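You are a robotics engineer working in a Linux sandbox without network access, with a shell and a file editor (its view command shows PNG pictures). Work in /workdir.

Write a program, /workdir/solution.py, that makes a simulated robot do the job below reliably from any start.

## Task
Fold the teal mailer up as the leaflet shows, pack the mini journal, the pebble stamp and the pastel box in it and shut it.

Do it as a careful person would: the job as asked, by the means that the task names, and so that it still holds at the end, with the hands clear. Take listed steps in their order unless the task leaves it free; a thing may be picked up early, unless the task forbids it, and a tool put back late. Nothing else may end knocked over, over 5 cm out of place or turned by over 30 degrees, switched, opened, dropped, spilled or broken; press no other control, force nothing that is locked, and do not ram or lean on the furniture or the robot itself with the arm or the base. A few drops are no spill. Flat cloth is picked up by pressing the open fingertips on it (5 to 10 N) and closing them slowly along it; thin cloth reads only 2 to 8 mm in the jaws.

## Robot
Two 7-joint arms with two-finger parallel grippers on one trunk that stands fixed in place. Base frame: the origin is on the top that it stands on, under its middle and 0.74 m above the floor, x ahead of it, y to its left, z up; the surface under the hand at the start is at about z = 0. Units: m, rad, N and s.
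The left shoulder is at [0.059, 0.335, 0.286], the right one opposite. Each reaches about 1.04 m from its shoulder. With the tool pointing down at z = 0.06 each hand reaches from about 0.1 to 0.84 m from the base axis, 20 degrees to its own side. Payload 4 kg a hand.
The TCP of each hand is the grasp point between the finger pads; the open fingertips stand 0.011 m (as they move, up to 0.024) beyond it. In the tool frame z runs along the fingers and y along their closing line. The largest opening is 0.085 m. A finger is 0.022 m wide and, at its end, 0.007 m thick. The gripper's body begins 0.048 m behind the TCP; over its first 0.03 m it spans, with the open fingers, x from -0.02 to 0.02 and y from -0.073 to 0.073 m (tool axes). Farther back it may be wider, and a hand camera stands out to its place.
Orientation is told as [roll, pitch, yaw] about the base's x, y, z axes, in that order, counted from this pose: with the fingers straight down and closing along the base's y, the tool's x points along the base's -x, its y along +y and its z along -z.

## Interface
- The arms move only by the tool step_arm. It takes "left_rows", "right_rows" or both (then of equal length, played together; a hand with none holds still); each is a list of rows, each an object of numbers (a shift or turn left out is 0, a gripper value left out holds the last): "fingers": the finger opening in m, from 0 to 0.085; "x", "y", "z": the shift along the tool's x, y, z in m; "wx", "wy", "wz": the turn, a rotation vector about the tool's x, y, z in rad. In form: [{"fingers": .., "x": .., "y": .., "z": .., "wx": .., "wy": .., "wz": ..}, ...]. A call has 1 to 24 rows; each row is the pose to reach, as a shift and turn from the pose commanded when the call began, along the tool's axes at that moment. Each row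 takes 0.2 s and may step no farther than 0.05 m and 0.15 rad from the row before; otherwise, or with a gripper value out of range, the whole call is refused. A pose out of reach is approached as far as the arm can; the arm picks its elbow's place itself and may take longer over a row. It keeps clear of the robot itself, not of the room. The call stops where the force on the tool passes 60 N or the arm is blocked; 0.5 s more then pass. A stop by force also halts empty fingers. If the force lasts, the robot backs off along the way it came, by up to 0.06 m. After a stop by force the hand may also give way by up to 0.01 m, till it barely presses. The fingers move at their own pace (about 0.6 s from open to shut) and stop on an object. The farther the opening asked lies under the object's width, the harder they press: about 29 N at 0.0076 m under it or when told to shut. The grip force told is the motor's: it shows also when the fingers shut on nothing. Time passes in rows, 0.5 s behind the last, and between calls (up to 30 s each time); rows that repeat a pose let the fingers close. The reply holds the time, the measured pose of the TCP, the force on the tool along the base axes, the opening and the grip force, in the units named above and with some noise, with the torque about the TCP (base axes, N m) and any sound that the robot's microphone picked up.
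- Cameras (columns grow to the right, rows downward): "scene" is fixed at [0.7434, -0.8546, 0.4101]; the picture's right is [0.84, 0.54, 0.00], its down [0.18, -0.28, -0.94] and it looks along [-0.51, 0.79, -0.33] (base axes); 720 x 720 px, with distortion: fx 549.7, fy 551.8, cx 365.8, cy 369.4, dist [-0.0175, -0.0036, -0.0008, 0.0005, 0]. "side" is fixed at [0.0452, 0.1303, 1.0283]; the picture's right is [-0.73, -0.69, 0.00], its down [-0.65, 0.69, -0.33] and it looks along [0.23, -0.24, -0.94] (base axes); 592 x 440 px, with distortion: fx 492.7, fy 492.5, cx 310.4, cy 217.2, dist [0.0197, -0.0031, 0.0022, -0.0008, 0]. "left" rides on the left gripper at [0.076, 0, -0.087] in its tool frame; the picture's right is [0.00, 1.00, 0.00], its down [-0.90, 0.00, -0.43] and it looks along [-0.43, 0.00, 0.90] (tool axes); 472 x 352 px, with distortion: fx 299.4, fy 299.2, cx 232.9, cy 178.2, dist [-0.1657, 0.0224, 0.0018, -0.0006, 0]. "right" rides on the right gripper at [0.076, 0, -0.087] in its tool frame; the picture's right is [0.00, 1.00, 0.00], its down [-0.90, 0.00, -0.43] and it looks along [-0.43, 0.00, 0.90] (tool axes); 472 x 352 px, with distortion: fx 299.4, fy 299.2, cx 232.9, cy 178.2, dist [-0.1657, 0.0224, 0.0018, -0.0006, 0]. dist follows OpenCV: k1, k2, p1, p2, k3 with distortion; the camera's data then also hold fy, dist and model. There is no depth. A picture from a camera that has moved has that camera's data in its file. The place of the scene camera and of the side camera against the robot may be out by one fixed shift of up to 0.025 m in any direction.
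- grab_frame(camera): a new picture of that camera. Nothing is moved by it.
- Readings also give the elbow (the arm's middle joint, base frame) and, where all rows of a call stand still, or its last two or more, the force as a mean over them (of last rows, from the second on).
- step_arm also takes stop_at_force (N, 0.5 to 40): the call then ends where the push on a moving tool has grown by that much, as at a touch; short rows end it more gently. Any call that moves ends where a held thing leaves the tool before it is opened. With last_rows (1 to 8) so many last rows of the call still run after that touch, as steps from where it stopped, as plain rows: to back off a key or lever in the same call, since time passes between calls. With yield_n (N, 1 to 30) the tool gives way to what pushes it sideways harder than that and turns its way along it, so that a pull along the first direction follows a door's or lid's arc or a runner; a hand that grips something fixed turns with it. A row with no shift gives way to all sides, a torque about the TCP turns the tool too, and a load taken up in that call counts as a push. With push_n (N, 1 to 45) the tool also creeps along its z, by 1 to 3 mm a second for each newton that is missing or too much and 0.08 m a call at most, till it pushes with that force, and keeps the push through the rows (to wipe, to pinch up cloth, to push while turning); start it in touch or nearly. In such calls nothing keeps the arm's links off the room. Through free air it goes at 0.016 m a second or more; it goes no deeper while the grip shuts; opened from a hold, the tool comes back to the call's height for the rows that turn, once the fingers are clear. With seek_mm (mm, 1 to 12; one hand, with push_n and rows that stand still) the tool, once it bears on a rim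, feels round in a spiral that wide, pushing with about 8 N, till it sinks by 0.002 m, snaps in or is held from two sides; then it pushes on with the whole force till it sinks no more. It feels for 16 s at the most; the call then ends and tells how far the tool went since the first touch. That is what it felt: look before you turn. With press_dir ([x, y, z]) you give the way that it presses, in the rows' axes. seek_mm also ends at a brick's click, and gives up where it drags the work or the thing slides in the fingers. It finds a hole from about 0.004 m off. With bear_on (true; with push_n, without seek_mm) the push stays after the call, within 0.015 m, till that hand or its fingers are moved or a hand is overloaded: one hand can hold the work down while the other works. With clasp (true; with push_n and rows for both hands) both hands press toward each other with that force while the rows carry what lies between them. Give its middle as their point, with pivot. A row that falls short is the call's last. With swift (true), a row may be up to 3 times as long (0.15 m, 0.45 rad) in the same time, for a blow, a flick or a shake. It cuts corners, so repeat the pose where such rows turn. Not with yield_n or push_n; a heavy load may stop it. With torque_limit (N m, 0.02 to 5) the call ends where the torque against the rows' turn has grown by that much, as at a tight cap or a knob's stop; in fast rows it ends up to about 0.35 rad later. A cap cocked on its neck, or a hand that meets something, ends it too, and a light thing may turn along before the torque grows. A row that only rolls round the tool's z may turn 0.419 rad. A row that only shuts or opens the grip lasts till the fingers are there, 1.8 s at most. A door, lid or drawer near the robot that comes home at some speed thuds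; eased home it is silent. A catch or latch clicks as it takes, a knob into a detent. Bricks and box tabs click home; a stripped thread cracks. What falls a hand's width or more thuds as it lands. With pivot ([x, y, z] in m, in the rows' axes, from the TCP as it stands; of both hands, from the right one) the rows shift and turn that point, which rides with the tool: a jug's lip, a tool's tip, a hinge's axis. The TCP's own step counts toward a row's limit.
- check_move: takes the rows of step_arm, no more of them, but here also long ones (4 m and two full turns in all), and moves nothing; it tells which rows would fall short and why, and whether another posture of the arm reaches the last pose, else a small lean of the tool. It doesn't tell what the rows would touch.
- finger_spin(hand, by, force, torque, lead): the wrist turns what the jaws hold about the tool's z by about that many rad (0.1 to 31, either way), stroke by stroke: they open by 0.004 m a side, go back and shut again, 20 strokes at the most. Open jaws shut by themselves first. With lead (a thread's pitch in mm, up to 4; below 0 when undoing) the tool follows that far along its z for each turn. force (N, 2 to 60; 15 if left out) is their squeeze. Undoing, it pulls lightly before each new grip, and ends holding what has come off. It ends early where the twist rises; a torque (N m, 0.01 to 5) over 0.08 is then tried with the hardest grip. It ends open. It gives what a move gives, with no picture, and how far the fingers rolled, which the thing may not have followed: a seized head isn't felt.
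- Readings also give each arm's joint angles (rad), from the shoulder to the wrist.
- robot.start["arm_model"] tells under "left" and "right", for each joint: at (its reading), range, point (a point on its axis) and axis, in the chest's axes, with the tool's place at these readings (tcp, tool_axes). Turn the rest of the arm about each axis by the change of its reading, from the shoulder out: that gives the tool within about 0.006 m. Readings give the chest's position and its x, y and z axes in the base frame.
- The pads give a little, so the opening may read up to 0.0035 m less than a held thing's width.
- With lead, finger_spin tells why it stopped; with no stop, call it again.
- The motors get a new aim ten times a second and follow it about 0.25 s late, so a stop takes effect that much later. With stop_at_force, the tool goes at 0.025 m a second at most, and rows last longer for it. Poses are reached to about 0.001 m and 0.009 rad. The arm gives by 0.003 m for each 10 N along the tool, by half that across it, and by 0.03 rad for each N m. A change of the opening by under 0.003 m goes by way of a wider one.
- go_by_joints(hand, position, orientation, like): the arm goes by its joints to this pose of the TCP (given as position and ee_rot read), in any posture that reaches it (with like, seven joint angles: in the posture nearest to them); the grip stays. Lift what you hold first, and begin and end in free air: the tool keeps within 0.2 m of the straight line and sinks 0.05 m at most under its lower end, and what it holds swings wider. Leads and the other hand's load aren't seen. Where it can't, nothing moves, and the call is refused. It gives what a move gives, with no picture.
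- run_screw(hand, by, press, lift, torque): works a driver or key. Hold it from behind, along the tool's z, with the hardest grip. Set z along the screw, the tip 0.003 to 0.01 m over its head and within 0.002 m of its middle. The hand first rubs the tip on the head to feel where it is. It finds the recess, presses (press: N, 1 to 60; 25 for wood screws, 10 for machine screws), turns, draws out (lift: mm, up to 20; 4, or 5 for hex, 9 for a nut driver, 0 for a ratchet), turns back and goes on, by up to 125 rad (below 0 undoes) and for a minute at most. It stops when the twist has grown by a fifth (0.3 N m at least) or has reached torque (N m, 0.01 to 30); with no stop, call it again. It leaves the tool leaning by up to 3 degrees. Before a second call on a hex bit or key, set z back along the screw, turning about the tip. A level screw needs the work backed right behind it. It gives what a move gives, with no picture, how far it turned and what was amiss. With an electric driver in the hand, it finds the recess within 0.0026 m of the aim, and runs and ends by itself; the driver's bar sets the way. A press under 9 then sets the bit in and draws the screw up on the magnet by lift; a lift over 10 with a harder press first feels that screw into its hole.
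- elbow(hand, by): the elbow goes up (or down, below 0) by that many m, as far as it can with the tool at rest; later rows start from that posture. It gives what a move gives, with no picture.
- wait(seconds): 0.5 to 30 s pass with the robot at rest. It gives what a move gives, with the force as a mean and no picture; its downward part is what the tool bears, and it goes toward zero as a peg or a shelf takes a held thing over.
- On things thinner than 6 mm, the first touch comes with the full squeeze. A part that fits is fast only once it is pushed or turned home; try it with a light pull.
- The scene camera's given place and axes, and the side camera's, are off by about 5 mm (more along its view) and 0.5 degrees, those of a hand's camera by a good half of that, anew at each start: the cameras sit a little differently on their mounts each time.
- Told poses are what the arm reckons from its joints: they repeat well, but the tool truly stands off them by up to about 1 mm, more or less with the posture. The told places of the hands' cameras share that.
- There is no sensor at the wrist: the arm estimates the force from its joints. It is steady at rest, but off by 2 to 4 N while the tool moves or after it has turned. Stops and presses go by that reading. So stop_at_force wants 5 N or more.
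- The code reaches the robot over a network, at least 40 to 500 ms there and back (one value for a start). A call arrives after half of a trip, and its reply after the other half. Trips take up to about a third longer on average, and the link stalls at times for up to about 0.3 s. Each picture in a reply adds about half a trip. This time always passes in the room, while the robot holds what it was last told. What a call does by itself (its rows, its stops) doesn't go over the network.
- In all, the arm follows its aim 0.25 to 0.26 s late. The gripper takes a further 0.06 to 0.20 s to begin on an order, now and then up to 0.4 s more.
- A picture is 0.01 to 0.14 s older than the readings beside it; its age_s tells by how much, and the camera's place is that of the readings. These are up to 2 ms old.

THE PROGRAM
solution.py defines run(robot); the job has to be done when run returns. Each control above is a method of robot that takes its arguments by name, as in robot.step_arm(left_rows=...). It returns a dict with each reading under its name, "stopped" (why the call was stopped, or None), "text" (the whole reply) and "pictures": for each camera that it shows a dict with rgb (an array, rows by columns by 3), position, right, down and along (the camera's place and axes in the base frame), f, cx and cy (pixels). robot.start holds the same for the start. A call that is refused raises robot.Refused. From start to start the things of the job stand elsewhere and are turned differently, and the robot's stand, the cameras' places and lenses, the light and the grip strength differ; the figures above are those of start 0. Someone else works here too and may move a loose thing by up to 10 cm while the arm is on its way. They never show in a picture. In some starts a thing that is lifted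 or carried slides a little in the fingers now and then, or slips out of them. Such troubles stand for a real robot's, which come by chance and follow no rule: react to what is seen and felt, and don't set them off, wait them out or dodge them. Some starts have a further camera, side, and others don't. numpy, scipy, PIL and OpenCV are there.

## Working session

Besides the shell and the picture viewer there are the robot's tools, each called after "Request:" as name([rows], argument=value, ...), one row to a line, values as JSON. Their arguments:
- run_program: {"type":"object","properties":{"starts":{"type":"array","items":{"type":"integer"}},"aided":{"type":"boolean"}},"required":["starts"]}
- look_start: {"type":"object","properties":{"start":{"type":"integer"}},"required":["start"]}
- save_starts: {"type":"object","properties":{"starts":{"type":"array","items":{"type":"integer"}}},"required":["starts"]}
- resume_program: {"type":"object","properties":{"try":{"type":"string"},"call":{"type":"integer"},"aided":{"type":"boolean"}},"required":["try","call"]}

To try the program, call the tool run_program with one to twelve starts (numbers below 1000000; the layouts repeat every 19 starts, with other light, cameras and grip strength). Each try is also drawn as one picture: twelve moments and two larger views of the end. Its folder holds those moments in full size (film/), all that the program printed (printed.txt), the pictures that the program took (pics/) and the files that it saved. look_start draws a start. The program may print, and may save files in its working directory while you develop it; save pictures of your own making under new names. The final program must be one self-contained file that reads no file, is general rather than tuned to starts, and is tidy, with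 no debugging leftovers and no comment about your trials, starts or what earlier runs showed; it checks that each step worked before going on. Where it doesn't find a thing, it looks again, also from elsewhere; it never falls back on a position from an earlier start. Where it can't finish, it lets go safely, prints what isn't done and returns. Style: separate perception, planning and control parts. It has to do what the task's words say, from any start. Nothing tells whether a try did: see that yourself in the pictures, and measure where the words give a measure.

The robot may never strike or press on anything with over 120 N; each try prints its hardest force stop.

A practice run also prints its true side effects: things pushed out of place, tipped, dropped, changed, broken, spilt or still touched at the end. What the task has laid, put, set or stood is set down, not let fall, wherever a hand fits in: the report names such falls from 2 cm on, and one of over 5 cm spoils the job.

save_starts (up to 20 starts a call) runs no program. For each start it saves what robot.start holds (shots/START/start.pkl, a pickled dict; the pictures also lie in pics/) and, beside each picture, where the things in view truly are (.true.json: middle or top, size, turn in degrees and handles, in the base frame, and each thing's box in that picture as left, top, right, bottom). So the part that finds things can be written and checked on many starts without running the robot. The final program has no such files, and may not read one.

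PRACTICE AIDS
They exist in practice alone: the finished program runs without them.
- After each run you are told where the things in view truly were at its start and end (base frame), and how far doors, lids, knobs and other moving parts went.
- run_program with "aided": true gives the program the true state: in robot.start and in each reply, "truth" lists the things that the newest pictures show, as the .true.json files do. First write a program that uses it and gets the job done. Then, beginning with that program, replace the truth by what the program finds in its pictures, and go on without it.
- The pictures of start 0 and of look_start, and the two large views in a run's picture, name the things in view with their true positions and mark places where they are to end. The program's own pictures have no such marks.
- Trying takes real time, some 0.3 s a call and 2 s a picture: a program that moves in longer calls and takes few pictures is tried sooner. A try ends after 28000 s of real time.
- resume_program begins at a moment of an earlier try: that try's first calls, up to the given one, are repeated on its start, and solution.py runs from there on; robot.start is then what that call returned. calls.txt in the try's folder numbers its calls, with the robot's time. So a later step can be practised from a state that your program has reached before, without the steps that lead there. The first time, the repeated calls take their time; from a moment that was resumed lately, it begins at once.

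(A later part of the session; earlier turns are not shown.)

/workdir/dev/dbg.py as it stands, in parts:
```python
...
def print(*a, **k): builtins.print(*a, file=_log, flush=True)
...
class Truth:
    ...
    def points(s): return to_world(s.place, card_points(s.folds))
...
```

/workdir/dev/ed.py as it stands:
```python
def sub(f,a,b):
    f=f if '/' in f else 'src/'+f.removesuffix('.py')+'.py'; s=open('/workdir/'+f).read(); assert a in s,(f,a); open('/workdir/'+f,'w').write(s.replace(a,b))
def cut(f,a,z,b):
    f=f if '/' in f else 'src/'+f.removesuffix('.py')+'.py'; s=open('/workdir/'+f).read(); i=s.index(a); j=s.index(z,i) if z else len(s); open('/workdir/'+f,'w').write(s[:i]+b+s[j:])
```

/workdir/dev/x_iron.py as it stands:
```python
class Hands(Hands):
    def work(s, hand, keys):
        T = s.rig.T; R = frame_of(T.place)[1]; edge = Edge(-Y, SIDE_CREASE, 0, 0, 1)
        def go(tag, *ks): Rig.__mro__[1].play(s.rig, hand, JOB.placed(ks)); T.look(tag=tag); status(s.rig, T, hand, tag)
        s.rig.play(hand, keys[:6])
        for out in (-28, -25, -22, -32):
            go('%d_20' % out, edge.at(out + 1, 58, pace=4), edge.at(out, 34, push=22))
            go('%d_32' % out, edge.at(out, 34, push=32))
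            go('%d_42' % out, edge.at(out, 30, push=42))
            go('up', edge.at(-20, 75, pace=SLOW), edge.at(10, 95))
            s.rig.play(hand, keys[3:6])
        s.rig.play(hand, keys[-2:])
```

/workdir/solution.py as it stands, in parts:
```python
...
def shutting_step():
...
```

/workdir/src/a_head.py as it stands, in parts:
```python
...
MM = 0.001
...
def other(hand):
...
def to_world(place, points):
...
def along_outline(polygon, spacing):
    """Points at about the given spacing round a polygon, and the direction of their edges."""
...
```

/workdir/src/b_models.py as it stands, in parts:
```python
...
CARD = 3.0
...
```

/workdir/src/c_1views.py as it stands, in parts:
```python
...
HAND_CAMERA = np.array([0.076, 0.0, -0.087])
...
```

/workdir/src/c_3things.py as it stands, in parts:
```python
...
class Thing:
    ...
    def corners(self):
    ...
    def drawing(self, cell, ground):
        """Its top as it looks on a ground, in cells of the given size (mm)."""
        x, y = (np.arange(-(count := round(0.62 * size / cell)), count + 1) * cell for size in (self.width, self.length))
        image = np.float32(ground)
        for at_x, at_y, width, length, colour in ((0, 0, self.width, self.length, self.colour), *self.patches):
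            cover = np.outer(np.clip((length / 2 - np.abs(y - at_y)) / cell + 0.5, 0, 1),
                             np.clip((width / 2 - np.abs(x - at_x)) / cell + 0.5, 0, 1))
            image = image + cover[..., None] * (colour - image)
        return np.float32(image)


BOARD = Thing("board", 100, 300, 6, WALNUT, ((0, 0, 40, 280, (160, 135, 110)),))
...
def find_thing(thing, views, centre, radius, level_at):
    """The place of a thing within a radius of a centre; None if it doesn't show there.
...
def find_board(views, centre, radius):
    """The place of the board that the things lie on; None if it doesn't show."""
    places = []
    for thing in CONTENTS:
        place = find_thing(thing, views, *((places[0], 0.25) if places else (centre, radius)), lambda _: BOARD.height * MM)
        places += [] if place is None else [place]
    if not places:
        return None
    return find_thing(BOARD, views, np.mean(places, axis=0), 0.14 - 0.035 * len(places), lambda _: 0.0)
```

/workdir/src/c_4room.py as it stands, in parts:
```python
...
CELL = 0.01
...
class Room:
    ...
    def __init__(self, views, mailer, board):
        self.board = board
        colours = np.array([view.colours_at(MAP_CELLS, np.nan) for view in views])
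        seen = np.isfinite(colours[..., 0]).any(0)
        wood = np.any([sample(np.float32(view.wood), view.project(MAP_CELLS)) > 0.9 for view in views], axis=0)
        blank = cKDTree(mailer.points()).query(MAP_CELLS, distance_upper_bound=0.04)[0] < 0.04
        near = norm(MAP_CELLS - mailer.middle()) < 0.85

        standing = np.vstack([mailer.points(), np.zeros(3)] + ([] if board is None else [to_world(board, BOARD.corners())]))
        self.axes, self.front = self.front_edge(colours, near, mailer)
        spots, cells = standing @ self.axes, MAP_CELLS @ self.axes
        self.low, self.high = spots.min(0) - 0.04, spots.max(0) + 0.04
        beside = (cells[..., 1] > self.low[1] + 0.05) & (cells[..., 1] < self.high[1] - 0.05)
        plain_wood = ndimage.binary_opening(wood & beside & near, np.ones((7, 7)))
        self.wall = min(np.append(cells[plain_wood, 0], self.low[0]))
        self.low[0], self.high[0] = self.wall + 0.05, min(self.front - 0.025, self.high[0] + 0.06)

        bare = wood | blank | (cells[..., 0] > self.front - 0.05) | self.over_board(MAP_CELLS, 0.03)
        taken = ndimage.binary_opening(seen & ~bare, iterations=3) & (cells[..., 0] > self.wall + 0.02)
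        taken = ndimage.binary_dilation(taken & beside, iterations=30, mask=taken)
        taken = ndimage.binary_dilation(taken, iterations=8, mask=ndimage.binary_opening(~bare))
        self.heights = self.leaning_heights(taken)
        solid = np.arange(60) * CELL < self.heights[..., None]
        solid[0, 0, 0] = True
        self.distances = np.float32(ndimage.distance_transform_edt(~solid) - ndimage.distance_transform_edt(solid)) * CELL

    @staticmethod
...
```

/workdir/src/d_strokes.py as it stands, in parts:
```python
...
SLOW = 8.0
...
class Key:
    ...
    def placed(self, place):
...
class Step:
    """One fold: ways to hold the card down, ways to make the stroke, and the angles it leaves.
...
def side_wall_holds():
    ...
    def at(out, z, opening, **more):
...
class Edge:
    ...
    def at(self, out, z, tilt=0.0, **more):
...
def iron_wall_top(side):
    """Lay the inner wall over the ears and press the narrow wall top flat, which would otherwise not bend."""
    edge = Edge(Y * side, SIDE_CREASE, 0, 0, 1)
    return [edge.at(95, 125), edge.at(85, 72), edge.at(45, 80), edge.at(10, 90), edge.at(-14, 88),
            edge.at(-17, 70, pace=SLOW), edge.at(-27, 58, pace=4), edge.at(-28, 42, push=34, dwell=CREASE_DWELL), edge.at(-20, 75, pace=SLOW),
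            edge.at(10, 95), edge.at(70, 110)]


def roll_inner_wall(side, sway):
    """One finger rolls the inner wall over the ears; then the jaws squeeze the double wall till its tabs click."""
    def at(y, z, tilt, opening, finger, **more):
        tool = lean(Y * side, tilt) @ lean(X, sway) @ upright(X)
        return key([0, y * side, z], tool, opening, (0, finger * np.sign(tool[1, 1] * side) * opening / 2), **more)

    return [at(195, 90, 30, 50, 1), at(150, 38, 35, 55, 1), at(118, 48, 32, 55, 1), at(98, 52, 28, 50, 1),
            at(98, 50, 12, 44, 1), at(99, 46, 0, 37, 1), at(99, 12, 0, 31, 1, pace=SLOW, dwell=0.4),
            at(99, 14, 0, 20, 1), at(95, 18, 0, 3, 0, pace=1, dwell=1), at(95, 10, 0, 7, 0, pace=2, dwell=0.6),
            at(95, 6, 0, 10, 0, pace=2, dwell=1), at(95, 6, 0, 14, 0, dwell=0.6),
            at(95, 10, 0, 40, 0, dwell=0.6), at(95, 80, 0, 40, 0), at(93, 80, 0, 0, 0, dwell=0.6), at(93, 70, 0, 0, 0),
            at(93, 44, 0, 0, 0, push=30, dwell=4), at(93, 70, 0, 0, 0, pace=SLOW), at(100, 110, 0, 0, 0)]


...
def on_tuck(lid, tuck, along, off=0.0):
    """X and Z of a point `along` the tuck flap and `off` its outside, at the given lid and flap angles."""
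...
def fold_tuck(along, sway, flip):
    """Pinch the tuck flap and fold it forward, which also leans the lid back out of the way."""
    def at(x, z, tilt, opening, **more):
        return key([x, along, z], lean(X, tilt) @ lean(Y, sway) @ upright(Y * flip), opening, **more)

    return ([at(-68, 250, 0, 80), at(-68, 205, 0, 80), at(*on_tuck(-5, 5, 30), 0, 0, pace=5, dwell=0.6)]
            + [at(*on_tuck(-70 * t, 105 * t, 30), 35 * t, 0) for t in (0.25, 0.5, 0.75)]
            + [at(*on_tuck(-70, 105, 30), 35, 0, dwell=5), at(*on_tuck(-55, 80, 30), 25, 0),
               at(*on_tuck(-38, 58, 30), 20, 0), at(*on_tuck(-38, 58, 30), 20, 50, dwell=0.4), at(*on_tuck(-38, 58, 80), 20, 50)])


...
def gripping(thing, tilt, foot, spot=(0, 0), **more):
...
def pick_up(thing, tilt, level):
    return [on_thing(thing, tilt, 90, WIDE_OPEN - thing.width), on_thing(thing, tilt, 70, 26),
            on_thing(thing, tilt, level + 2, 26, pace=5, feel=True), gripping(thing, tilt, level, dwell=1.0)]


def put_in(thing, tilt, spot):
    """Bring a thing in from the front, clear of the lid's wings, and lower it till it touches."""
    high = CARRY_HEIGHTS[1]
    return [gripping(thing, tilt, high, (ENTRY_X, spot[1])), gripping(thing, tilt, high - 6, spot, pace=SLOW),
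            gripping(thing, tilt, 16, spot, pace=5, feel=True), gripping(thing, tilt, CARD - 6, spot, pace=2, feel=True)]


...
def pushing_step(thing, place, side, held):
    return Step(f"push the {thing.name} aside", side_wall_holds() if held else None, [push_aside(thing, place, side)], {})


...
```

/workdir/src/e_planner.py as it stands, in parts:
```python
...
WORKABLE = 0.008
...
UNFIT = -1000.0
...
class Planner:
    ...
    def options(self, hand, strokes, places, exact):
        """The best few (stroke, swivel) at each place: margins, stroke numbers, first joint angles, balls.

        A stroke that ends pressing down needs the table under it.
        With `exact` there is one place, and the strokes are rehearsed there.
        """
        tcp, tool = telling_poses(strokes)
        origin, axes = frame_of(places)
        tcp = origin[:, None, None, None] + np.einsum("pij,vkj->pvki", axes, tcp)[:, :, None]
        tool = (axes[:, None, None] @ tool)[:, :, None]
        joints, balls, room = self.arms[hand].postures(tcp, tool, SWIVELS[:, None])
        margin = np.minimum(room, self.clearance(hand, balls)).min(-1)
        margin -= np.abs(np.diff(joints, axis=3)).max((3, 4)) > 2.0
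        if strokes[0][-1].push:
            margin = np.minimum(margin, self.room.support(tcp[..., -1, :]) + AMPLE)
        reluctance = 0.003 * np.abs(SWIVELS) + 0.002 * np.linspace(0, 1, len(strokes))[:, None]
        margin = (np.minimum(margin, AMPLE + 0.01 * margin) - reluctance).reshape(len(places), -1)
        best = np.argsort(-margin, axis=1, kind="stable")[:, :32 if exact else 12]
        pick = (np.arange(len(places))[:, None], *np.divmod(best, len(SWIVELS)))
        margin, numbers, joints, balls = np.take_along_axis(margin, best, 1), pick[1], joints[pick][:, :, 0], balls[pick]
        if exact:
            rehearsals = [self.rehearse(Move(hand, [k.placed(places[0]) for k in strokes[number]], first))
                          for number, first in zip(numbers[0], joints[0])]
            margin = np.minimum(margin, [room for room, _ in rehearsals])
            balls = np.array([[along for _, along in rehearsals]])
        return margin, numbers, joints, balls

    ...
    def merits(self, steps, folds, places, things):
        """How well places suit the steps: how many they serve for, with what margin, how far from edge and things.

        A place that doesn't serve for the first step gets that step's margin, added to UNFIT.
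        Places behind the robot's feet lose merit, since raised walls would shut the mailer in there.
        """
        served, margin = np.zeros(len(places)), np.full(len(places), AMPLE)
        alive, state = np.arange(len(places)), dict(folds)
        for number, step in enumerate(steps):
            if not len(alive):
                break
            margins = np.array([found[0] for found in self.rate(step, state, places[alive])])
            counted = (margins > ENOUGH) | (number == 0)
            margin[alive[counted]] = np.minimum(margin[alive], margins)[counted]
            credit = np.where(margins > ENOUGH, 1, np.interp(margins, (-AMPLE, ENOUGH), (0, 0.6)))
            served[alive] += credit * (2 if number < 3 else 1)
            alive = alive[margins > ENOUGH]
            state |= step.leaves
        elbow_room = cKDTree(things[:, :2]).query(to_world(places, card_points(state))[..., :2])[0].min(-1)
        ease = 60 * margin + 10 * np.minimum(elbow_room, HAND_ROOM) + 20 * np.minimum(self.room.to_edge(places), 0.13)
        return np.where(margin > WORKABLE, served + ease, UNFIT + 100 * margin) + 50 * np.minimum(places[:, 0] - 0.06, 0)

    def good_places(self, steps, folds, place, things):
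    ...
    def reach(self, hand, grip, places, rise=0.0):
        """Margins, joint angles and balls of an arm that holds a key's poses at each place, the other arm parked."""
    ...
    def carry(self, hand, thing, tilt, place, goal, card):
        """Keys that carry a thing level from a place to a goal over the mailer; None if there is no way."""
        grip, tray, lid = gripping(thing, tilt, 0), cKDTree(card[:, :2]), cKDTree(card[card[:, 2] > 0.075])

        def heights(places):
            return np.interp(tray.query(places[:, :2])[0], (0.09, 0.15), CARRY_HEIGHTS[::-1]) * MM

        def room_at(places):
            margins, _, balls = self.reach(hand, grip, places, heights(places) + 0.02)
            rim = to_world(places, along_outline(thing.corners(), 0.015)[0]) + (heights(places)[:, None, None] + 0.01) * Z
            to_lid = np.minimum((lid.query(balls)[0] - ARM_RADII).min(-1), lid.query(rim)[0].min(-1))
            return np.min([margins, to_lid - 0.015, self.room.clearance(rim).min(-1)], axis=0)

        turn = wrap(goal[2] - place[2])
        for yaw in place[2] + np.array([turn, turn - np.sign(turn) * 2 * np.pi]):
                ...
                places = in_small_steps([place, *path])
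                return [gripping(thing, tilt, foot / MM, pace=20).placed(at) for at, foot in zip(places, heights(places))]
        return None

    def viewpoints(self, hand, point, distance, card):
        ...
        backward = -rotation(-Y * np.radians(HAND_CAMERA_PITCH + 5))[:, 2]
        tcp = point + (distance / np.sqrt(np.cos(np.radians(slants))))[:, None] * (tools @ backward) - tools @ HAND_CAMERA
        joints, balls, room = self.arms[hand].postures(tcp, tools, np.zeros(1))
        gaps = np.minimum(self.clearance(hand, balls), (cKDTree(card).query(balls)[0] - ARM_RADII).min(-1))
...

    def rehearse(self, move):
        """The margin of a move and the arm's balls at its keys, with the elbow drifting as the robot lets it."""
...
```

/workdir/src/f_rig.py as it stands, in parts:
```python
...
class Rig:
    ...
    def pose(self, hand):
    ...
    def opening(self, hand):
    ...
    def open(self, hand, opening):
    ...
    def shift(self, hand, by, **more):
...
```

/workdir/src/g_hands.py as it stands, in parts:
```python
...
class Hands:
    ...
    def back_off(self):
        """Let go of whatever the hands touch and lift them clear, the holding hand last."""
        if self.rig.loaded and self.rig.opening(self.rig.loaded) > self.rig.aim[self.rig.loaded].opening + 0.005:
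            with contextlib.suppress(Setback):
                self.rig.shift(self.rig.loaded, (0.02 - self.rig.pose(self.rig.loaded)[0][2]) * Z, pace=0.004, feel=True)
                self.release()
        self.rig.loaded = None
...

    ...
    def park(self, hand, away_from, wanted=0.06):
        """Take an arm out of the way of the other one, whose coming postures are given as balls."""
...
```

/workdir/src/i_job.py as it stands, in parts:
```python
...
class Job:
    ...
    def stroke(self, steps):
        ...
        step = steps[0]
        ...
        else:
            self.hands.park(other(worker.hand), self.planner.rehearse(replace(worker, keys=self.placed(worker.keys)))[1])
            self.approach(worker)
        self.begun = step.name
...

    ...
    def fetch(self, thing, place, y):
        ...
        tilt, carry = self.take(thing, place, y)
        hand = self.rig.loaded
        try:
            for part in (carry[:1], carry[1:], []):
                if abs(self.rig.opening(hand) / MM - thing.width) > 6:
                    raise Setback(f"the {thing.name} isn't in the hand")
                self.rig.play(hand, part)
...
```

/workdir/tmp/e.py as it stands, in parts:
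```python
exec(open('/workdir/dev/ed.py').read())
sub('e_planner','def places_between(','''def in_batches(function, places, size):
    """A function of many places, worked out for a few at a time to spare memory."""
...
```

```bash
cd /workdir; python3 - <<'E'
exec(open('dev/ed.py').read())
sub('c_3things','''        x, y = (np.arange(-(count := round(0.62 * size / cell)), count + 1) * cell for size in (self.width, self.length))
''','''        counts = [round(0.62 * size / cell) for size in (self.width, self.length)]
        x, y = (np.arange(-count, count + 1) * cell for count in counts)
''')
sub('c_3things','''        place = find_thing(thing, views, *((places[0], 0.25) if places else (centre, radius)), lambda _: BOARD.height * MM)
''','''        area = (places[0], 0.25) if places else (centre, radius)
        place = find_thing(thing, views, *area, lambda _: BOARD.height * MM)
''')
sub('c_4room','''        standing = np.vstack([mailer.points(), np.zeros(3)] + ([] if board is None else [to_world(board, BOARD.corners())]))
''','''        board_corners = [] if board is None else to_world(board, BOARD.corners())
        standing = np.vstack([mailer.points(), np.zeros(3), *board_corners])
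''')
sub('c_4room','''        self.distances = np.float32(ndimage.distance_transform_edt(~solid) - ndimage.distance_transform_edt(solid)) * CELL
''','''        outside, inside = ndimage.distance_transform_edt(~solid), ndimage.distance_transform_edt(solid)
        self.distances = np.float32(outside - inside) * CELL
''')
sub('d_strokes',''' edge.at(-20, 75, pace=SLOW),
            edge.at(10, 95)''','''
            edge.at(-20, 75, pace=SLOW), edge.at(10, 95)''')
sub('d_strokes','dwell=0.4), at(*on_tuck(-38, 58, 80)','dwell=0.4),\n               at(*on_tuck(-38, 58, 80)')
sub('d_strokes','feel=True), gripping(thing, tilt, CARD - 6','feel=True),\n            gripping(thing, tilt, CARD - 6')
sub('d_strokes','''    return Step(f"push the {thing.name} aside", side_wall_holds() if held else None, [''','''    holds = side_wall_holds() if held else None
    return Step(f"push the {thing.name} aside", holds, [''')
sub('e_planner','''        margin, numbers, joints, balls = np.take_along_axis(margin, best, 1), pick[1], joints[pick][:, :, 0], balls[pick]
''','''        margin = np.take_along_axis(margin, best, 1)
        numbers, joints, balls = pick[1], joints[pick][:, :, 0], balls[pick]
''')
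sub('e_planner','''        return np.where(margin > WORKABLE, served + ease, UNFIT + 100 * margin) + 50 * np.minimum(places[:, 0] - 0.06, 0)
''','''        behind_feet = np.maximum(0.06 - places[:, 0], 0)
        return np.where(margin > WORKABLE, served + ease, UNFIT + 100 * margin) - 50 * behind_feet
''')
sub('e_planner','''            margins, _, balls = self.reach(hand, grip, places, heights(places) + 0.02)
            rim = to_world(places, along_outline(thing.corners(), 0.015)[0]) + (heights(places)[:, None, None] + 0.01) * Z
''','''            feet = heights(places)
            margins, _, balls = self.reach(hand, grip, places, feet + 0.02)
            rim = to_world(places, along_outline(thing.corners(), 0.015)[0]) + (feet[:, None, None] + 0.01) * Z
''')
sub('e_planner','gripping(thing, tilt, foot / MM, pace=20)','gripping(thing, tilt, foot / MM)')
sub('e_planner','''        tcp = point + (distance / np.sqrt(np.cos(np.radians(slants))))[:, None] * (tools @ backward) - tools @ HAND_CAMERA
''','''        distances = distance / np.sqrt(np.cos(np.radians(slants)))
        tcp = point + distances[:, None] * (tools @ backward) - tools @ HAND_CAMERA
''')
sub('g_hands','''        if self.rig.loaded and self.rig.opening(self.rig.loaded) > self.rig.aim[self.rig.loaded].opening + 0.005:
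            with contextlib.suppress(Setback):
                self.rig.shift(self.rig.loaded, (0.02 - self.rig.pose(self.rig.loaded)[0][2]) * Z, pace=0.004, feel=True)
''','''        hand = self.rig.loaded
        if hand and self.rig.opening(hand) > self.rig.aim[hand].opening + 0.005:
            with contextlib.suppress(Setback):
                self.rig.shift(hand, (0.02 - self.rig.pose(hand)[0][2]) * Z, pace=0.004, feel=True)
''')
sub('i_job','''            self.hands.park(other(worker.hand), self.planner.rehearse(replace(worker, keys=self.placed(worker.keys)))[1])
''','''            _, balls = self.planner.rehearse(replace(worker, keys=self.placed(worker.keys)))
            self.hands.park(other(worker.hand), balls)
''')
open('dev/x_shut.py','w').write('''
OFF = [int(np.random.default_rng().choice([0, 0, 4, 7, 13, 13, 13, -4]))]
class Job(Job):
    def stroke(s, steps):
        if steps[0].name == 'shut the lid' and OFF:
            off = OFF.pop(); print('   OFFSET', off)
            for keys in steps[0].strokes:
                for k in keys[7:12]:
                    if off > 0: k.tcp = k.tcp + off / 2000 * X; k.opening += off / 1000
                    else: k.tcp = k.tcp + off / 1000 * X
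        super().stroke(steps)
''')
E
awk 'length>120{print FILENAME":"FNR}' src/[a-z]_*.py; cat dev/mass.py | head -40; export OMP_NUM_THREADS=1 OPENBLAS_NUM_THREADS=1 QUICK=1 REAL=1; (python3 -u dev/mass.py 1 1 5 > tmp/m1.txt 2>&1 &  python3 -u dev/mass.py 1 4 18 > tmp/m2.txt 2>&1; wait); cut -c1-420 tmp/m1.txt tmp/m2.txt | tail -20
```

```text
"""endless QUICK trials; dumps states of failures to tmp/fail"""
__name__='x'
exec(open('/workdir/dev/synth.py').read()); cv2.setNumThreads(1); os.makedirs('/workdir/tmp/fail',exist_ok=True)
B=Hands.bring; LAST=[None]
def bring(s,goals):
    try: return B(s,goals)
    except Setback: LAST[0]=(goals,{h:s.rig.joints(h) for h in HANDS}); raise
Hands.bring=bring
for rep in range(int(sys.argv[1])):
    for n in map(int,sys.argv[2:]) if sys.argv[2:] else range(19):
        R=trial(n)
        if R.folds.get('lid')!=90: pickle.dump((n,LAST[0],R.place,R.folds,R.tag,R.things and {t.name:x for t,x in R.things.items()}),open('/workdir/tmp/fail/%d_%d.pkl'%(n,time.time()%1e5),'wb'))
1 survey 0s [0. 0. 0.](24 L31).(10 L4).[0.50 -67]...[0.03 49]..[0.41 74].......[0.06 -67].....[0.12 -54].[0.11 106]..PPP.<The mailer is folded, packed and shut.> sim 1379s cpu 80s {}
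5 survey 0s [0. 0. 0.](27 L14).(-7 L1)[0.08 -12](21 L3)...................[0.04 4]..PPP.<The mailer is folded, packed and shut.> sim 1168s cpu 38s {}
4 survey 0s [0. 0. 0.](18 L43).(-58 L19)[0.08 36](28 L10).....[0.14 124]................PPP.<The mailer is folded, packed and shut.> sim 1268s cpu 48s {}
18 survey 0s [0. 0. 0.](28 L10).(-30 L0)[0.02 82](29 L0)....[0.15 84]....[0.21 89]...........[0.21 67]..PPP[0.08 10].<The mailer is folded, packed and shut.> sim 1275s cpu 56s {}
```

```bash
cd /workdir; dev/mk dev/rec.py dev/x_shut.py; python3 -c "
import os; os.chdir('/workdir/tmp'); exec(open('/workdir/solution.py').read()); import sys
ks=shutting_step({'lid':-35,'tuck flap':57}).strokes[0]; sys.stdout.write(str([(k.tcp*1000).round().tolist() for k in ks[7:12]])+str(len(shutting_step({'lid':53,'tuck flap':48}).strokes[0])))"
```

```text
[[22.0, 0.0, 126.0], [20.0, 0.0, 117.0], [21.0, 0.0, 109.0], [25.0, 0.0, 102.0], [27.0, 0.0, 93.0]]17
```

Request:
run_program(starts=[1312,1334,1430,1617,1637,1659,1685,1705,1725,1746,1766,1768], aided=true)

```text
start 1312: the program ran to its end; ended at 2232 s after 1243 calls; force stops 3, the hardest at 60 N; side effects: none; picture: runs/047_start1312/film.png
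truly, at the start (base frame, m): teal mailer middle [0.144, -0.129, 0.002], turned 83.0 degrees; mini journal middle [0.404, 0.225, 0.015], turned -11.0 degrees; teal mailer inside top [0.14, -0.129, 0.003], turned 83.0 degrees; pebble stamp middle [0.378, 0.123, 0.016], turned -20.0 degrees; pastel box middle [0.348, 0.029, 0.015], turned -12.0 degrees; narrow walnut board middle [0.379, 0.133, 0.003], turned -15.0 degrees; teal mailer right front ear middle [0.245, -0.021, 0.002], turned to -0.0 degrees (shut 90.0, open 0.0); teal mailer right inner wall middle [0.168, 0.068, 0.002], turned to 0.0 degrees (shut 90.0, open 0.0); teal mailer right wall top middle [0.164, 0.034, 0.002], turned to 0.0 degrees (shut 90.0, open 0.0); teal mailer left front ear middle [0.216, -0.259, 0.002], turned to -0.0 degrees (shut 90.0, open 0.0); teal mailer right outer wall middle [0.16, 0.0, 0.002], turned to -0.0 degrees (shut 90.0, open 0.0); teal mailer front wall middle [0.232, -0.14, 0.002], turned to 0.0 degrees (shut 90.0, open 0.0)
truly, at the end (base frame, m): teal mailer middle [0.183, -0.106, 0.002], turned 179.0 degrees; teal mailer left wall top middle [0.278, -0.107, 0.064], turned to 92.9 degrees (shut 90.0, open 0.0); teal mailer left lid wing middle [0.269, -0.109, 0.039], turned to 91.0 degrees (shut 90.0, open 0.0); teal mailer left outer wall middle [0.281, -0.107, 0.033], turned to 89.6 degrees (shut 90.0, open 0.0); teal mailer left inner wall middle [0.274, -0.107, 0.033], turned to 86.5 degrees (shut 90.0, open 0.0); narrow walnut board middle [0.381, 0.098, 0.003], turned -15.0 degrees; teal mailer back wall middle [0.182, -0.162, 0.033], turned to 90.4 degrees (shut 90.0, open 0.0); teal mailer lid middle [0.183, -0.107, 0.062], turned to 92.0 degrees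 (shut 90.0, open 0.0)
truly, parts that move: teal mailer right front ear turns from 90 (shut) to 0 (open) degrees: -0 at the start, -66.7 to 154 on the way, 89.5 at the end; teal mailer right inner wall turns from 90 (shut) to 0 (open) degrees: 0 at the start, -0.1 to 99 on the way, 86.3 at the end; teal mailer right wall top turns from 90 (shut) to 0 (open) degrees: 0 at the start, -1 to 99 on the way, 93 at the end; teal mailer left front ear turns from 90 (shut) to 0 (open) degrees: -0 at the start, -66.7 to 154.3 on the way, 89.5 at the end; teal mailer right outer wall turns from 90 (shut) to 0 (open) degrees: -0 at the start, -23.9 to 90.4 on the way, 89.6 at the end; teal mailer front wall turns from 90 (shut) to 0 (open) degrees: 0 at the start, 0 to 158.9 on the way, 90.1 at the end; teal mailer right back ear turns from 90 (shut) to 0 (open) degrees: 0 at the start, -73.2 to 152.8 on the way, 89.5 at the end; teal mailer back wall turns from 90 (shut) to 0 (open) degrees: -0 at the start, -0.1 to 159.5 on the way, 90.4 at the end

start 1334: the program ran to its end; ended at 1690 s after 978 calls; force stops 0; side effects: none; picture: runs/047_start1334/film.png
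truly, at the start (base frame, m): teal mailer middle [0.208, -0.259, 0.002], turned -35.0 degrees; mini journal middle [0.643, -0.475, 0.015], turned -81.0 degrees; teal mailer inside top [0.21, -0.256, 0.003], turned -35.0 degrees; pebble stamp middle [0.538, -0.487, 0.016], turned -90.0 degrees; pastel box middle [0.44, -0.491, 0.015], turned -82.0 degrees; leaflet middle [0.466, 0.074, 0.133], turned -43.0 degrees; teal mailer tuck flap middle [0.354, -0.048, 0.002], turned to -0.0 degrees (shut 90.0, open 0.0); teal mailer lid middle [0.307, -0.116, 0.002], turned to -0.0 degrees (shut 90.0, open 0.0); teal mailer left lid wing middle [0.216, -0.053, 0.002], turned to 0.0 degrees (shut 90.0, open 0.0); teal mailer right lid wing middle [0.398, -0.178, 0.002], turned to 0.0 degrees (shut 90.0, open 0.0); narrow walnut board middle [0.547, -0.484, 0.003], turned -85.0 degrees; teal mailer right inner wall middle [0.371, -0.373, 0.002], turned to 0.0 degrees (shut 90.0, open 0.0); teal mailer back wall middle [0.258, -0.187, 0.002], turned to -0.0 degrees (shut 90.0, open 0.0); teal mailer right wall top middle [0.343, -0.353, 0.002], turned to 0.0 degrees (shut 90.0, open 0.0); teal mailer right front ear middle [0.257, -0.399, 0.002], turned to -0.0 degrees (shut 90.0, open 0.0); teal mailer left back ear middle [0.158, -0.12, 0.002], turned to 0.0 degrees (shut 90.0, open 0.0)
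truly, at the end (base frame, m): teal mailer middle [0.414, -0.181, 0.002], turned 126.0 degrees; leaflet middle [0.466, 0.074, 0.133], turned -43.0 degrees; teal mailer left wall top middle [0.47, -0.257, 0.064], turned to 92.8 degrees (shut 90.0, open 0.0); teal mailer lid middle [0.413, -0.181, 0.062], turned to 91.2 degrees (shut 90.0, open 0.0); teal mailer left lid wing middle [0.464, -0.25, 0.039], turned to 92.2 degrees (shut 90.0, open 0.0); teal mailer left outer wall middle [0.472, -0.26, 0.033], turned to 89.6 degrees (shut 90.0, open 0.0); teal mailer left inner wall middle [0.468, -0.254, 0.033], turned to 86.5 degrees (shut 90.0, open 0.0); teal mailer back wall middle [0.369, -0.214, 0.033], turned to 91.2 degrees (shut 90.0, open 0.0); teal mailer left front ear middle [0.496, -0.238, 0.032], turned to 89.5 degrees (shut 90.0, open 0.0); teal mailer right wall top middle [0.357, -0.104, 0.065], turned to 89.3 degrees (shut 90.0, open 0.0); teal mailer tuck flap middle [0.457, -0.149, 0.032], turned to 88.4 degrees (shut 90.0, open 0.0); teal mailer front wall middle [0.459, -0.147, 0.033], turned to 89.0 degrees (shut 90.0, open 0.0); teal mailer right lid wing middle [0.361, -0.111, 0.039], turned to 91.1 degrees (shut 90.0, open 0.0); teal mailer right inner wall middle [0.359, -0.107, 0.034], turned to 90.1 degrees (shut 90.0, open 0.0); teal mailer right outer wall middle [0.355, -0.101, 0.033], turned to 89.6 degrees (shut 90.0, open 0.0); narrow walnut board middle [0.547, -0.483, 0.003], turned -85.0 degrees
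truly, parts that move: teal mailer tuck flap turns from 90 (shut) to 0 (open) degrees: -0 at the start, -10.1 to 105.8 on the way, 88.4 at the end; teal mailer lid turns from 90 (shut) to 0 (open) degrees: -0 at the start, -69 to 91.2 on the way, 91.2 at the end; teal mailer left lid wing turns from 90 (shut) to 0 (open) degrees: 0 at the start, 0 to 155.4 on the way, 92.2 at the end; teal mailer right lid wing turns from 90 (shut) to 0 (open) degrees: 0 at the start, 0 to 153.9 on the way, 91.1 at the end; teal mailer right inner wall turns from 90 (shut) to 0 (open) degrees: 0 at the start, 0 to 100.8 on the way, 90.1 at the end; teal mailer back wall turns from 90 (shut) to 0 (open) degrees: -0 at the start, -0.1 to 159.5 on the way, 91.2 at the end; teal mailer right wall top turns from 90 (shut) to 0 (open) degrees: 0 at the start, -0.6 to 99 on the way, 89.3 at the end; teal mailer right front ear turns from 90 (shut) to 0 (open) degrees: -0 at the start, -72 to 153.7 on the way, 89.5 at the end

start 1430: the program ran to its end; ended at 1565 s after 932 calls; force stops 0; side effects: none; picture: runs/047_start1430/film.png
truly, at the start (base frame, m): teal mailer middle [0.287, -0.229, 0.002], turned 89.0 degrees; mini journal middle [0.205, 0.297, 0.015], turned 39.0 degrees; teal mailer inside top [0.283, -0.229, 0.003], turned 89.0 degrees; pebble stamp middle [0.267, 0.211, 0.016], turned 30.0 degrees; pastel box middle [0.319, 0.128, 0.015], turned 38.0 degrees; teal mailer front wall middle [0.375, -0.231, 0.002], turned to 0.0 degrees (shut 90.0, open 0.0); teal mailer left front ear middle [0.371, -0.351, 0.002], turned to -0.0 degrees (shut 90.0, open 0.0); teal mailer right front ear middle [0.377, -0.111, 0.002], turned to -0.0 degrees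 (shut 90.0, open 0.0); teal mailer left outer wall middle [0.284, -0.359, 0.002], turned to -0.0 degrees (shut 90.0, open 0.0); teal mailer left wall top middle [0.283, -0.394, 0.002], turned to 0.0 degrees (shut 90.0, open 0.0); teal mailer right outer wall middle [0.29, -0.099, 0.002], turned to -0.0 degrees (shut 90.0, open 0.0); narrow walnut board middle [0.26, 0.218, 0.003], turned 35.0 degrees; teal mailer left inner wall middle [0.282, -0.428, 0.002], turned to 0.0 degrees (shut 90.0, open 0.0); teal mailer right wall top middle [0.291, -0.064, 0.002], turned to 0.0 degrees (shut 90.0, open 0.0); teal mailer back wall middle [0.199, -0.227, 0.002], turned to -0.0 degrees (shut 90.0, open 0.0); teal mailer right inner wall middle [0.292, -0.03, 0.002], turned to 0.0 degrees (shut 90.0, open 0.0)
truly, at the end (base frame, m): teal mailer middle [0.34, -0.271, 0.002], turned 73.0 degrees; teal mailer lid middle [0.332, -0.268, 0.078], turned to 81.2 degrees (shut 90.0, open 0.0); teal mailer tuck flap middle [0.389, -0.286, 0.063], turned to 91.1 degrees (shut 90.0, open 0.0); teal mailer left wall top middle [0.313, -0.362, 0.064], turned to 91.8 degrees (shut 90.0, open 0.0); teal mailer front wall middle [0.397, -0.288, 0.033], turned to 84.5 degrees (shut 90.0, open 0.0); teal mailer right wall top middle [0.368, -0.18, 0.064], turned to 92.5 degrees (shut 90.0, open 0.0); teal mailer left front ear middle [0.346, -0.372, 0.034], turned to 89.4 degrees (shut 90.0, open 0.0); teal mailer right lid wing middle [0.363, -0.187, 0.055], turned to 90.8 degrees (shut 90.0, open 0.0); teal mailer left inner wall middle [0.314, -0.358, 0.033], turned to 87.6 degrees (shut 90.0, open 0.0); teal mailer left outer wall middle [0.312, -0.365, 0.033], turned to 89.5 degrees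 (shut 90.0, open 0.0); teal mailer right front ear middle [0.401, -0.19, 0.034], turned to 89.4 degrees (shut 90.0, open 0.0); teal mailer back wall middle [0.284, -0.254, 0.033], turned to 84.8 degrees (shut 90.0, open 0.0); teal mailer right inner wall middle [0.367, -0.183, 0.033], turned to 86.9 degrees (shut 90.0, open 0.0); teal mailer right outer wall middle [0.369, -0.177, 0.033], turned to 89.5 degrees (shut 90.0, open 0.0); teal mailer right back ear middle [0.335, -0.17, 0.034], turned to 89.4 degrees (shut 90.0, open 0.0); narrow walnut board middle [0.26, 0.218, 0.003], turned 35.0 degrees
truly, parts that move: teal mailer front wall turns from 90 (shut) to 0 (open) degrees: 0 at the start, 0 to 160.8 on the way, 84.5 at the end; teal mailer left front ear turns from 90 (shut) to 0 (open) degrees: -0 at the start, -72.4 to 153 on the way, 89.4 at the end; teal mailer right front ear turns from 90 (shut) to 0 (open) degrees: -0 at the start, -72.4 to 151.3 on the way, 89.4 at the end; teal mailer left outer wall turns from 90 (shut) to 0 (open) degrees: -0 at the start, -0.1 to 90.5 on the way, 89.5 at the end; teal mailer left wall top turns from 90 (shut) to 0 (open) degrees: 0 at the start, -0.2 to 99.1 on the way, 91.8 at the end; teal mailer right outer wall turns from 90 (shut) to 0 (open) degrees: -0 at the start, -0.2 to 90.5 on the way, 89.5 at the end; teal mailer left inner wall turns from 90 (shut) to 0 (open) degrees: 0 at the start, 0 to 100.8 on the way, 87.6 at the end; teal mailer right wall top turns from 90 (shut) to 0 (open) degrees: 0 at the start, -1.8 to 100.7 on the way, 92.5 at the end

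start 1617: the program ran to its end; ended at 1614 s after 945 calls; force stops 0; side effects: none; picture: runs/047_start1617/film.png
truly, at the start (base frame, m): teal mailer middle [0.239, -0.412, 0.002], turned -48.0 degrees; mini journal middle [0.648, -0.654, 0.015], turned -170.0 degrees; teal mailer inside top [0.242, -0.409, 0.003], turned -48.0 degrees; pebble stamp middle [0.634, -0.549, 0.016], turned -179.0 degrees; pastel box middle [0.627, -0.451, 0.015], turned -171.0 degrees; teal mailer right inner wall middle [0.373, -0.558, 0.002], turned to 0.0 degrees (shut 90.0, open 0.0); leaflet middle [0.638, -0.106, 0.133], turned -32.0 degrees; teal mailer left lid wing middle [0.293, -0.212, 0.002], turned to 0.0 degrees (shut 90.0, open 0.0); teal mailer right wall top middle [0.35, -0.533, 0.002], turned to 0.0 degrees (shut 90.0, open 0.0); teal mailer tuck flap middle [0.428, -0.238, 0.002], turned to -0.0 degrees (shut 90.0, open 0.0); teal mailer right outer wall middle [0.326, -0.507, 0.002], turned to -0.0 degrees (shut 90.0, open 0.0); teal mailer right front ear middle [0.256, -0.559, 0.002], turned to -0.0 degrees (shut 90.0, open 0.0); teal mailer right back ear middle [0.384, -0.441, 0.002], turned to 0.0 degrees (shut 90.0, open 0.0); narrow walnut board middle [0.637, -0.559, 0.003], turned -174.0 degrees; teal mailer lid middle [0.367, -0.294, 0.002], turned to -0.0 degrees (shut 90.0, open 0.0); teal mailer left back ear middle [0.221, -0.265, 0.002], turned to 0.0 degrees (shut 90.0, open 0.0)
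truly, at the end (base frame, m): teal mailer left wall top middle [0.446, -0.272, 0.064], turned to 94.3 degrees (shut 90.0, open 0.0); teal mailer lid middle [0.37, -0.214, 0.062], turned to 91.2 degrees (shut 90.0, open 0.0); teal mailer left lid wing middle [0.438, -0.267, 0.039], turned to 93.3 degrees (shut 90.0, open 0.0); teal mailer left outer wall middle [0.448, -0.274, 0.033], turned to 89.6 degrees (shut 90.0, open 0.0); teal mailer left inner wall middle [0.443, -0.269, 0.033], turned to 85.0 degrees (shut 90.0, open 0.0); teal mailer back wall middle [0.336, -0.259, 0.033], turned to 91.2 degrees (shut 90.0, open 0.0); teal mailer right wall top middle [0.294, -0.157, 0.065], turned to 89.4 degrees (shut 90.0, open 0.0); teal mailer tuck flap middle [0.402, -0.171, 0.032], turned to 88.4 degrees (shut 90.0, open 0.0); teal mailer front wall middle [0.404, -0.169, 0.033], turned to 89.1 degrees (shut 90.0, open 0.0); teal mailer right lid wing middle [0.3, -0.163, 0.039], turned to 91.5 degrees (shut 90.0, open 0.0); teal mailer right inner wall middle [0.297, -0.159, 0.034], turned to 90.0 degrees (shut 90.0, open 0.0); teal mailer right outer wall middle [0.291, -0.155, 0.033], turned to 89.6 degrees (shut 90.0, open 0.0); leaflet middle [0.638, -0.106, 0.133], turned -32.0 degrees
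truly, parts that move: teal mailer right inner wall turns from 90 (shut) to 0 (open) degrees: 0 at the start, 0 to 103.6 on the way, 90 at the end; teal mailer left lid wing turns from 90 (shut) to 0 (open) degrees: 0 at the start, -1.3 to 160.1 on the way, 93.3 at the end; teal mailer right wall top turns from 90 (shut) to 0 (open) degrees: 0 at the start, -3.1 to 99.1 on the way, 89.4 at the end; teal mailer tuck flap turns from 90 (shut) to 0 (open) degrees: -0 at the start, -11.4 to 115 on the way, 88.4 at the end; teal mailer right outer wall turns from 90 (shut) to 0 (open) degrees: -0 at the start, -0.2 to 90.4 on the way, 89.6 at the end; teal mailer right front ear turns from 90 (shut) to 0 (open) degrees: -0 at the start, -51 to 156.2 on the way, 89.5 at the end; teal mailer right back ear turns from 90 (shut) to 0 (open) degrees: 0 at the start, -77.1 to 153.4 on the way, 89.5 at the end; teal mailer lid turns from 90 (shut) to 0 (open) degrees: -0 at the start, -68.4 to 91.2 on the way, 91.2 at the end

start 1637: the program ran to its end; ended at 1726 s after 949 calls; force stops 0; side effects: none; picture: runs/047_start1637/film.png
truly, at the start (base frame, m): teal mailer middle [0.339, 0.327, 0.002], turned 92.0 degrees; mini journal middle [0.165, 0.582, 0.015], turned 159.0 degrees; teal mailer inside top [0.335, 0.326, 0.003], turned 92.0 degrees; pebble stamp middle [0.207, 0.679, 0.016], turned 150.0 degrees; pastel box middle [0.252, 0.767, 0.015], turned 158.0 degrees; teal mailer left inner wall middle [0.346, 0.127, 0.002], turned to 0.0 degrees (shut 90.0, open 0.0); teal mailer left wall top middle [0.345, 0.162, 0.002], turned to 0.0 degrees (shut 90.0, open 0.0); narrow walnut board middle [0.205, 0.669, 0.003], turned 155.0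 degrees; teal mailer left outer wall middle [0.343, 0.197, 0.002], turned to -0.0 degrees (shut 90.0, open 0.0); teal mailer left front ear middle [0.43, 0.21, 0.002], turned to -0.0 degrees (shut 90.0, open 0.0); teal mailer left back ear middle [0.256, 0.204, 0.002], turned to 0.0 degrees (shut 90.0, open 0.0); teal mailer left lid wing middle [0.168, 0.21, 0.002], turned to 0.0 degrees (shut 90.0, open 0.0); teal mailer front wall middle [0.427, 0.33, 0.002], turned to 0.0 degrees (shut 90.0, open 0.0); teal mailer back wall middle [0.251, 0.323, 0.002], turned to -0.0 degrees (shut 90.0, open 0.0)
truly, at the end (base frame, m): teal mailer middle [0.334, 0.202, 0.002], turned -101.0 degrees; teal mailer left wall top middle [0.353, 0.295, 0.064], turned to 93.4 degrees (shut 90.0, open 0.0); teal mailer left lid wing middle [0.352, 0.287, 0.039], turned to 90.6 degrees (shut 90.0, open 0.0); teal mailer lid middle [0.334, 0.202, 0.062], turned to 91.2 degrees (shut 90.0, open 0.0); teal mailer left outer wall middle [0.353, 0.298, 0.033], turned to 89.6 degrees (shut 90.0, open 0.0); teal mailer left inner wall middle [0.352, 0.291, 0.033], turned to 86.0 degrees (shut 90.0, open 0.0); teal mailer back wall middle [0.389, 0.191, 0.033], turned to 91.2 degrees (shut 90.0, open 0.0); teal mailer front wall middle [0.278, 0.213, 0.033], turned to 89.2 degrees (shut 90.0, open 0.0); teal mailer right wall top middle [0.315, 0.108, 0.064], turned to 91.2 degrees (shut 90.0, open 0.0); teal mailer right lid wing middle [0.318, 0.117, 0.039], turned to 92.2 degrees (shut 90.0, open 0.0); teal mailer right inner wall middle [0.316, 0.112, 0.033], turned to 88.1 degrees (shut 90.0, open 0.0); teal mailer right outer wall middle [0.315, 0.105, 0.033], turned to 89.6 degrees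 (shut 90.0, open 0.0)
truly, parts that move: teal mailer left inner wall turns from 90 (shut) to 0 (open) degrees: 0 at the start, 0 to 99.3 on the way, 86 at the end; teal mailer left wall top turns from 90 (shut) to 0 (open) degrees: 0 at the start, -1.6 to 98.7 on the way, 93.4 at the end; teal mailer left outer wall turns from 90 (shut) to 0 (open) degrees: -0 at the start, -0.1 to 90.4 on the way, 89.6 at the end; teal mailer left front ear turns from 90 (shut) to 0 (open) degrees: -0 at the start, -70 to 154.1 on the way, 89.6 at the end; teal mailer left back ear turns from 90 (shut) to 0 (open) degrees: 0 at the start, -76.5 to 153.9 on the way, 89.5 at the end; teal mailer left lid wing turns from 90 (shut) to 0 (open) degrees: 0 at the start, 0 to 153.5 on the way, 90.6 at the end; teal mailer front wall turns from 90 (shut) to 0 (open) degrees: 0 at the start, 0 to 160.1 on the way, 89.2 at the end; teal mailer back wall turns from 90 (shut) to 0 (open) degrees: -0 at the start, -0 to 160.5 on the way, 91.2 at the end

start 1659: the program ran to its end; ended at 1830 s after 1085 calls; force stops 1, the hardest at 60 N; side effects: none; picture: runs/047_start1659/film.png
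truly, at the start (base frame, m): teal mailer middle [0.212, -0.277, 0.002], turned -27.0 degrees; mini journal middle [0.529, -0.32, 0.015], turned -8.0 degrees; teal mailer inside top [0.214, -0.273, 0.003], turned -27.0 degrees; pebble stamp middle [0.508, -0.424, 0.016], turned -17.0 degrees; pastel box middle [0.484, -0.519, 0.015], turned -9.0 degrees; leaflet middle [0.461, 0.083, 0.133], turned -46.0 degrees; narrow walnut board middle [0.509, -0.414, 0.003], turned -12.0 degrees; teal mailer right lid wing middle [0.391, -0.172, 0.002], turned to 0.0 degrees (shut 90.0, open 0.0); teal mailer tuck flap middle [0.33, -0.048, 0.002], turned to -0.0 degrees (shut 90.0, open 0.0); teal mailer right inner wall middle [0.389, -0.368, 0.002], turned to 0.0 degrees (shut 90.0, open 0.0); teal mailer lid middle [0.292, -0.122, 0.002], turned to -0.0 degrees (shut 90.0, open 0.0); teal mailer right wall top middle [0.359, -0.353, 0.002], turned to 0.0 degrees (shut 90.0, open 0.0); teal mailer right back ear middle [0.359, -0.255, 0.002], turned to 0.0 degrees (shut 90.0, open 0.0); teal mailer right front ear middle [0.279, -0.409, 0.002], turned to -0.0 degrees (shut 90.0, open 0.0); teal mailer back wall middle [0.253, -0.199, 0.002], turned to -0.0 degrees (shut 90.0, open 0.0); teal mailer right outer wall middle [0.328, -0.337, 0.002], turned to -0.0 degrees (shut 90.0, open 0.0)
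truly, at the end (base frame, m): teal mailer middle [0.37, -0.292, 0.002], turned 85.0 degrees; teal mailer lid middle [0.37, -0.292, 0.062], turned to 91.2 degrees (shut 90.0, open 0.0); leaflet middle [0.461, 0.083, 0.133], turned -46.0 degrees; teal mailer left wall top middle [0.362, -0.387, 0.064], turned to 91.7 degrees (shut 90.0, open 0.0); teal mailer right wall top middle [0.378, -0.197, 0.064], turned to 92.4 degrees (shut 90.0, open 0.0); teal mailer front wall middle [0.427, -0.297, 0.033], turned to 89.2 degrees (shut 90.0, open 0.0); teal mailer tuck flap middle [0.424, -0.297, 0.032], turned to 88.4 degrees (shut 90.0, open 0.0); teal mailer left inner wall middle [0.362, -0.383, 0.033], turned to 87.7 degrees (shut 90.0, open 0.0); teal mailer left outer wall middle [0.362, -0.391, 0.033], turned to 89.6 degrees (shut 90.0, open 0.0); teal mailer back wall middle [0.314, -0.288, 0.033], turned to 91.2 degrees (shut 90.0, open 0.0); teal mailer right lid wing middle [0.376, -0.206, 0.039], turned to 91.4 degrees (shut 90.0, open 0.0); teal mailer right inner wall middle [0.377, -0.201, 0.033], turned to 87.0 degrees (shut 90.0, open 0.0); teal mailer right outer wall middle [0.378, -0.194, 0.033], turned to 89.6 degrees (shut 90.0, open 0.0); narrow walnut board middle [0.509, -0.414, 0.003], turned -12.0 degrees
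truly, parts that move: teal mailer right lid wing turns from 90 (shut) to 0 (open) degrees: 0 at the start, -0.1 to 154.9 on the way, 91.4 at the end; teal mailer tuck flap turns from 90 (shut) to 0 (open) degrees: -0 at the start, -10.9 to 103.5 on the way, 88.4 at the end; teal mailer right inner wall turns from 90 (shut) to 0 (open) degrees: 0 at the start, 0 to 99.5 on the way, 87 at the end; teal mailer lid turns from 90 (shut) to 0 (open) degrees: -0 at the start, -69.6 to 91.2 on the way, 91.2 at the end; teal mailer right wall top turns from 90 (shut) to 0 (open) degrees: 0 at the start, -0.4 to 100.7 on the way, 92.4 at the end; teal mailer right back ear turns from 90 (shut) to 0 (open) degrees: 0 at the start, -76.4 to 149.8 on the way, 89.5 at the end; teal mailer right front ear turns from 90 (shut) to 0 (open) degrees: -0 at the start, -72.6 to 155.4 on the way, 89.5 at the end; teal mailer back wall turns from 90 (shut) to 0 (open) degrees: -0 at the start, -0.1 to 160.5 on the way, 91.2 at the end

start 1685: the program ran to its end; ended at 1919 s after 968 calls; force stops 0; side effects: none; picture: runs/047_start1685/film.png
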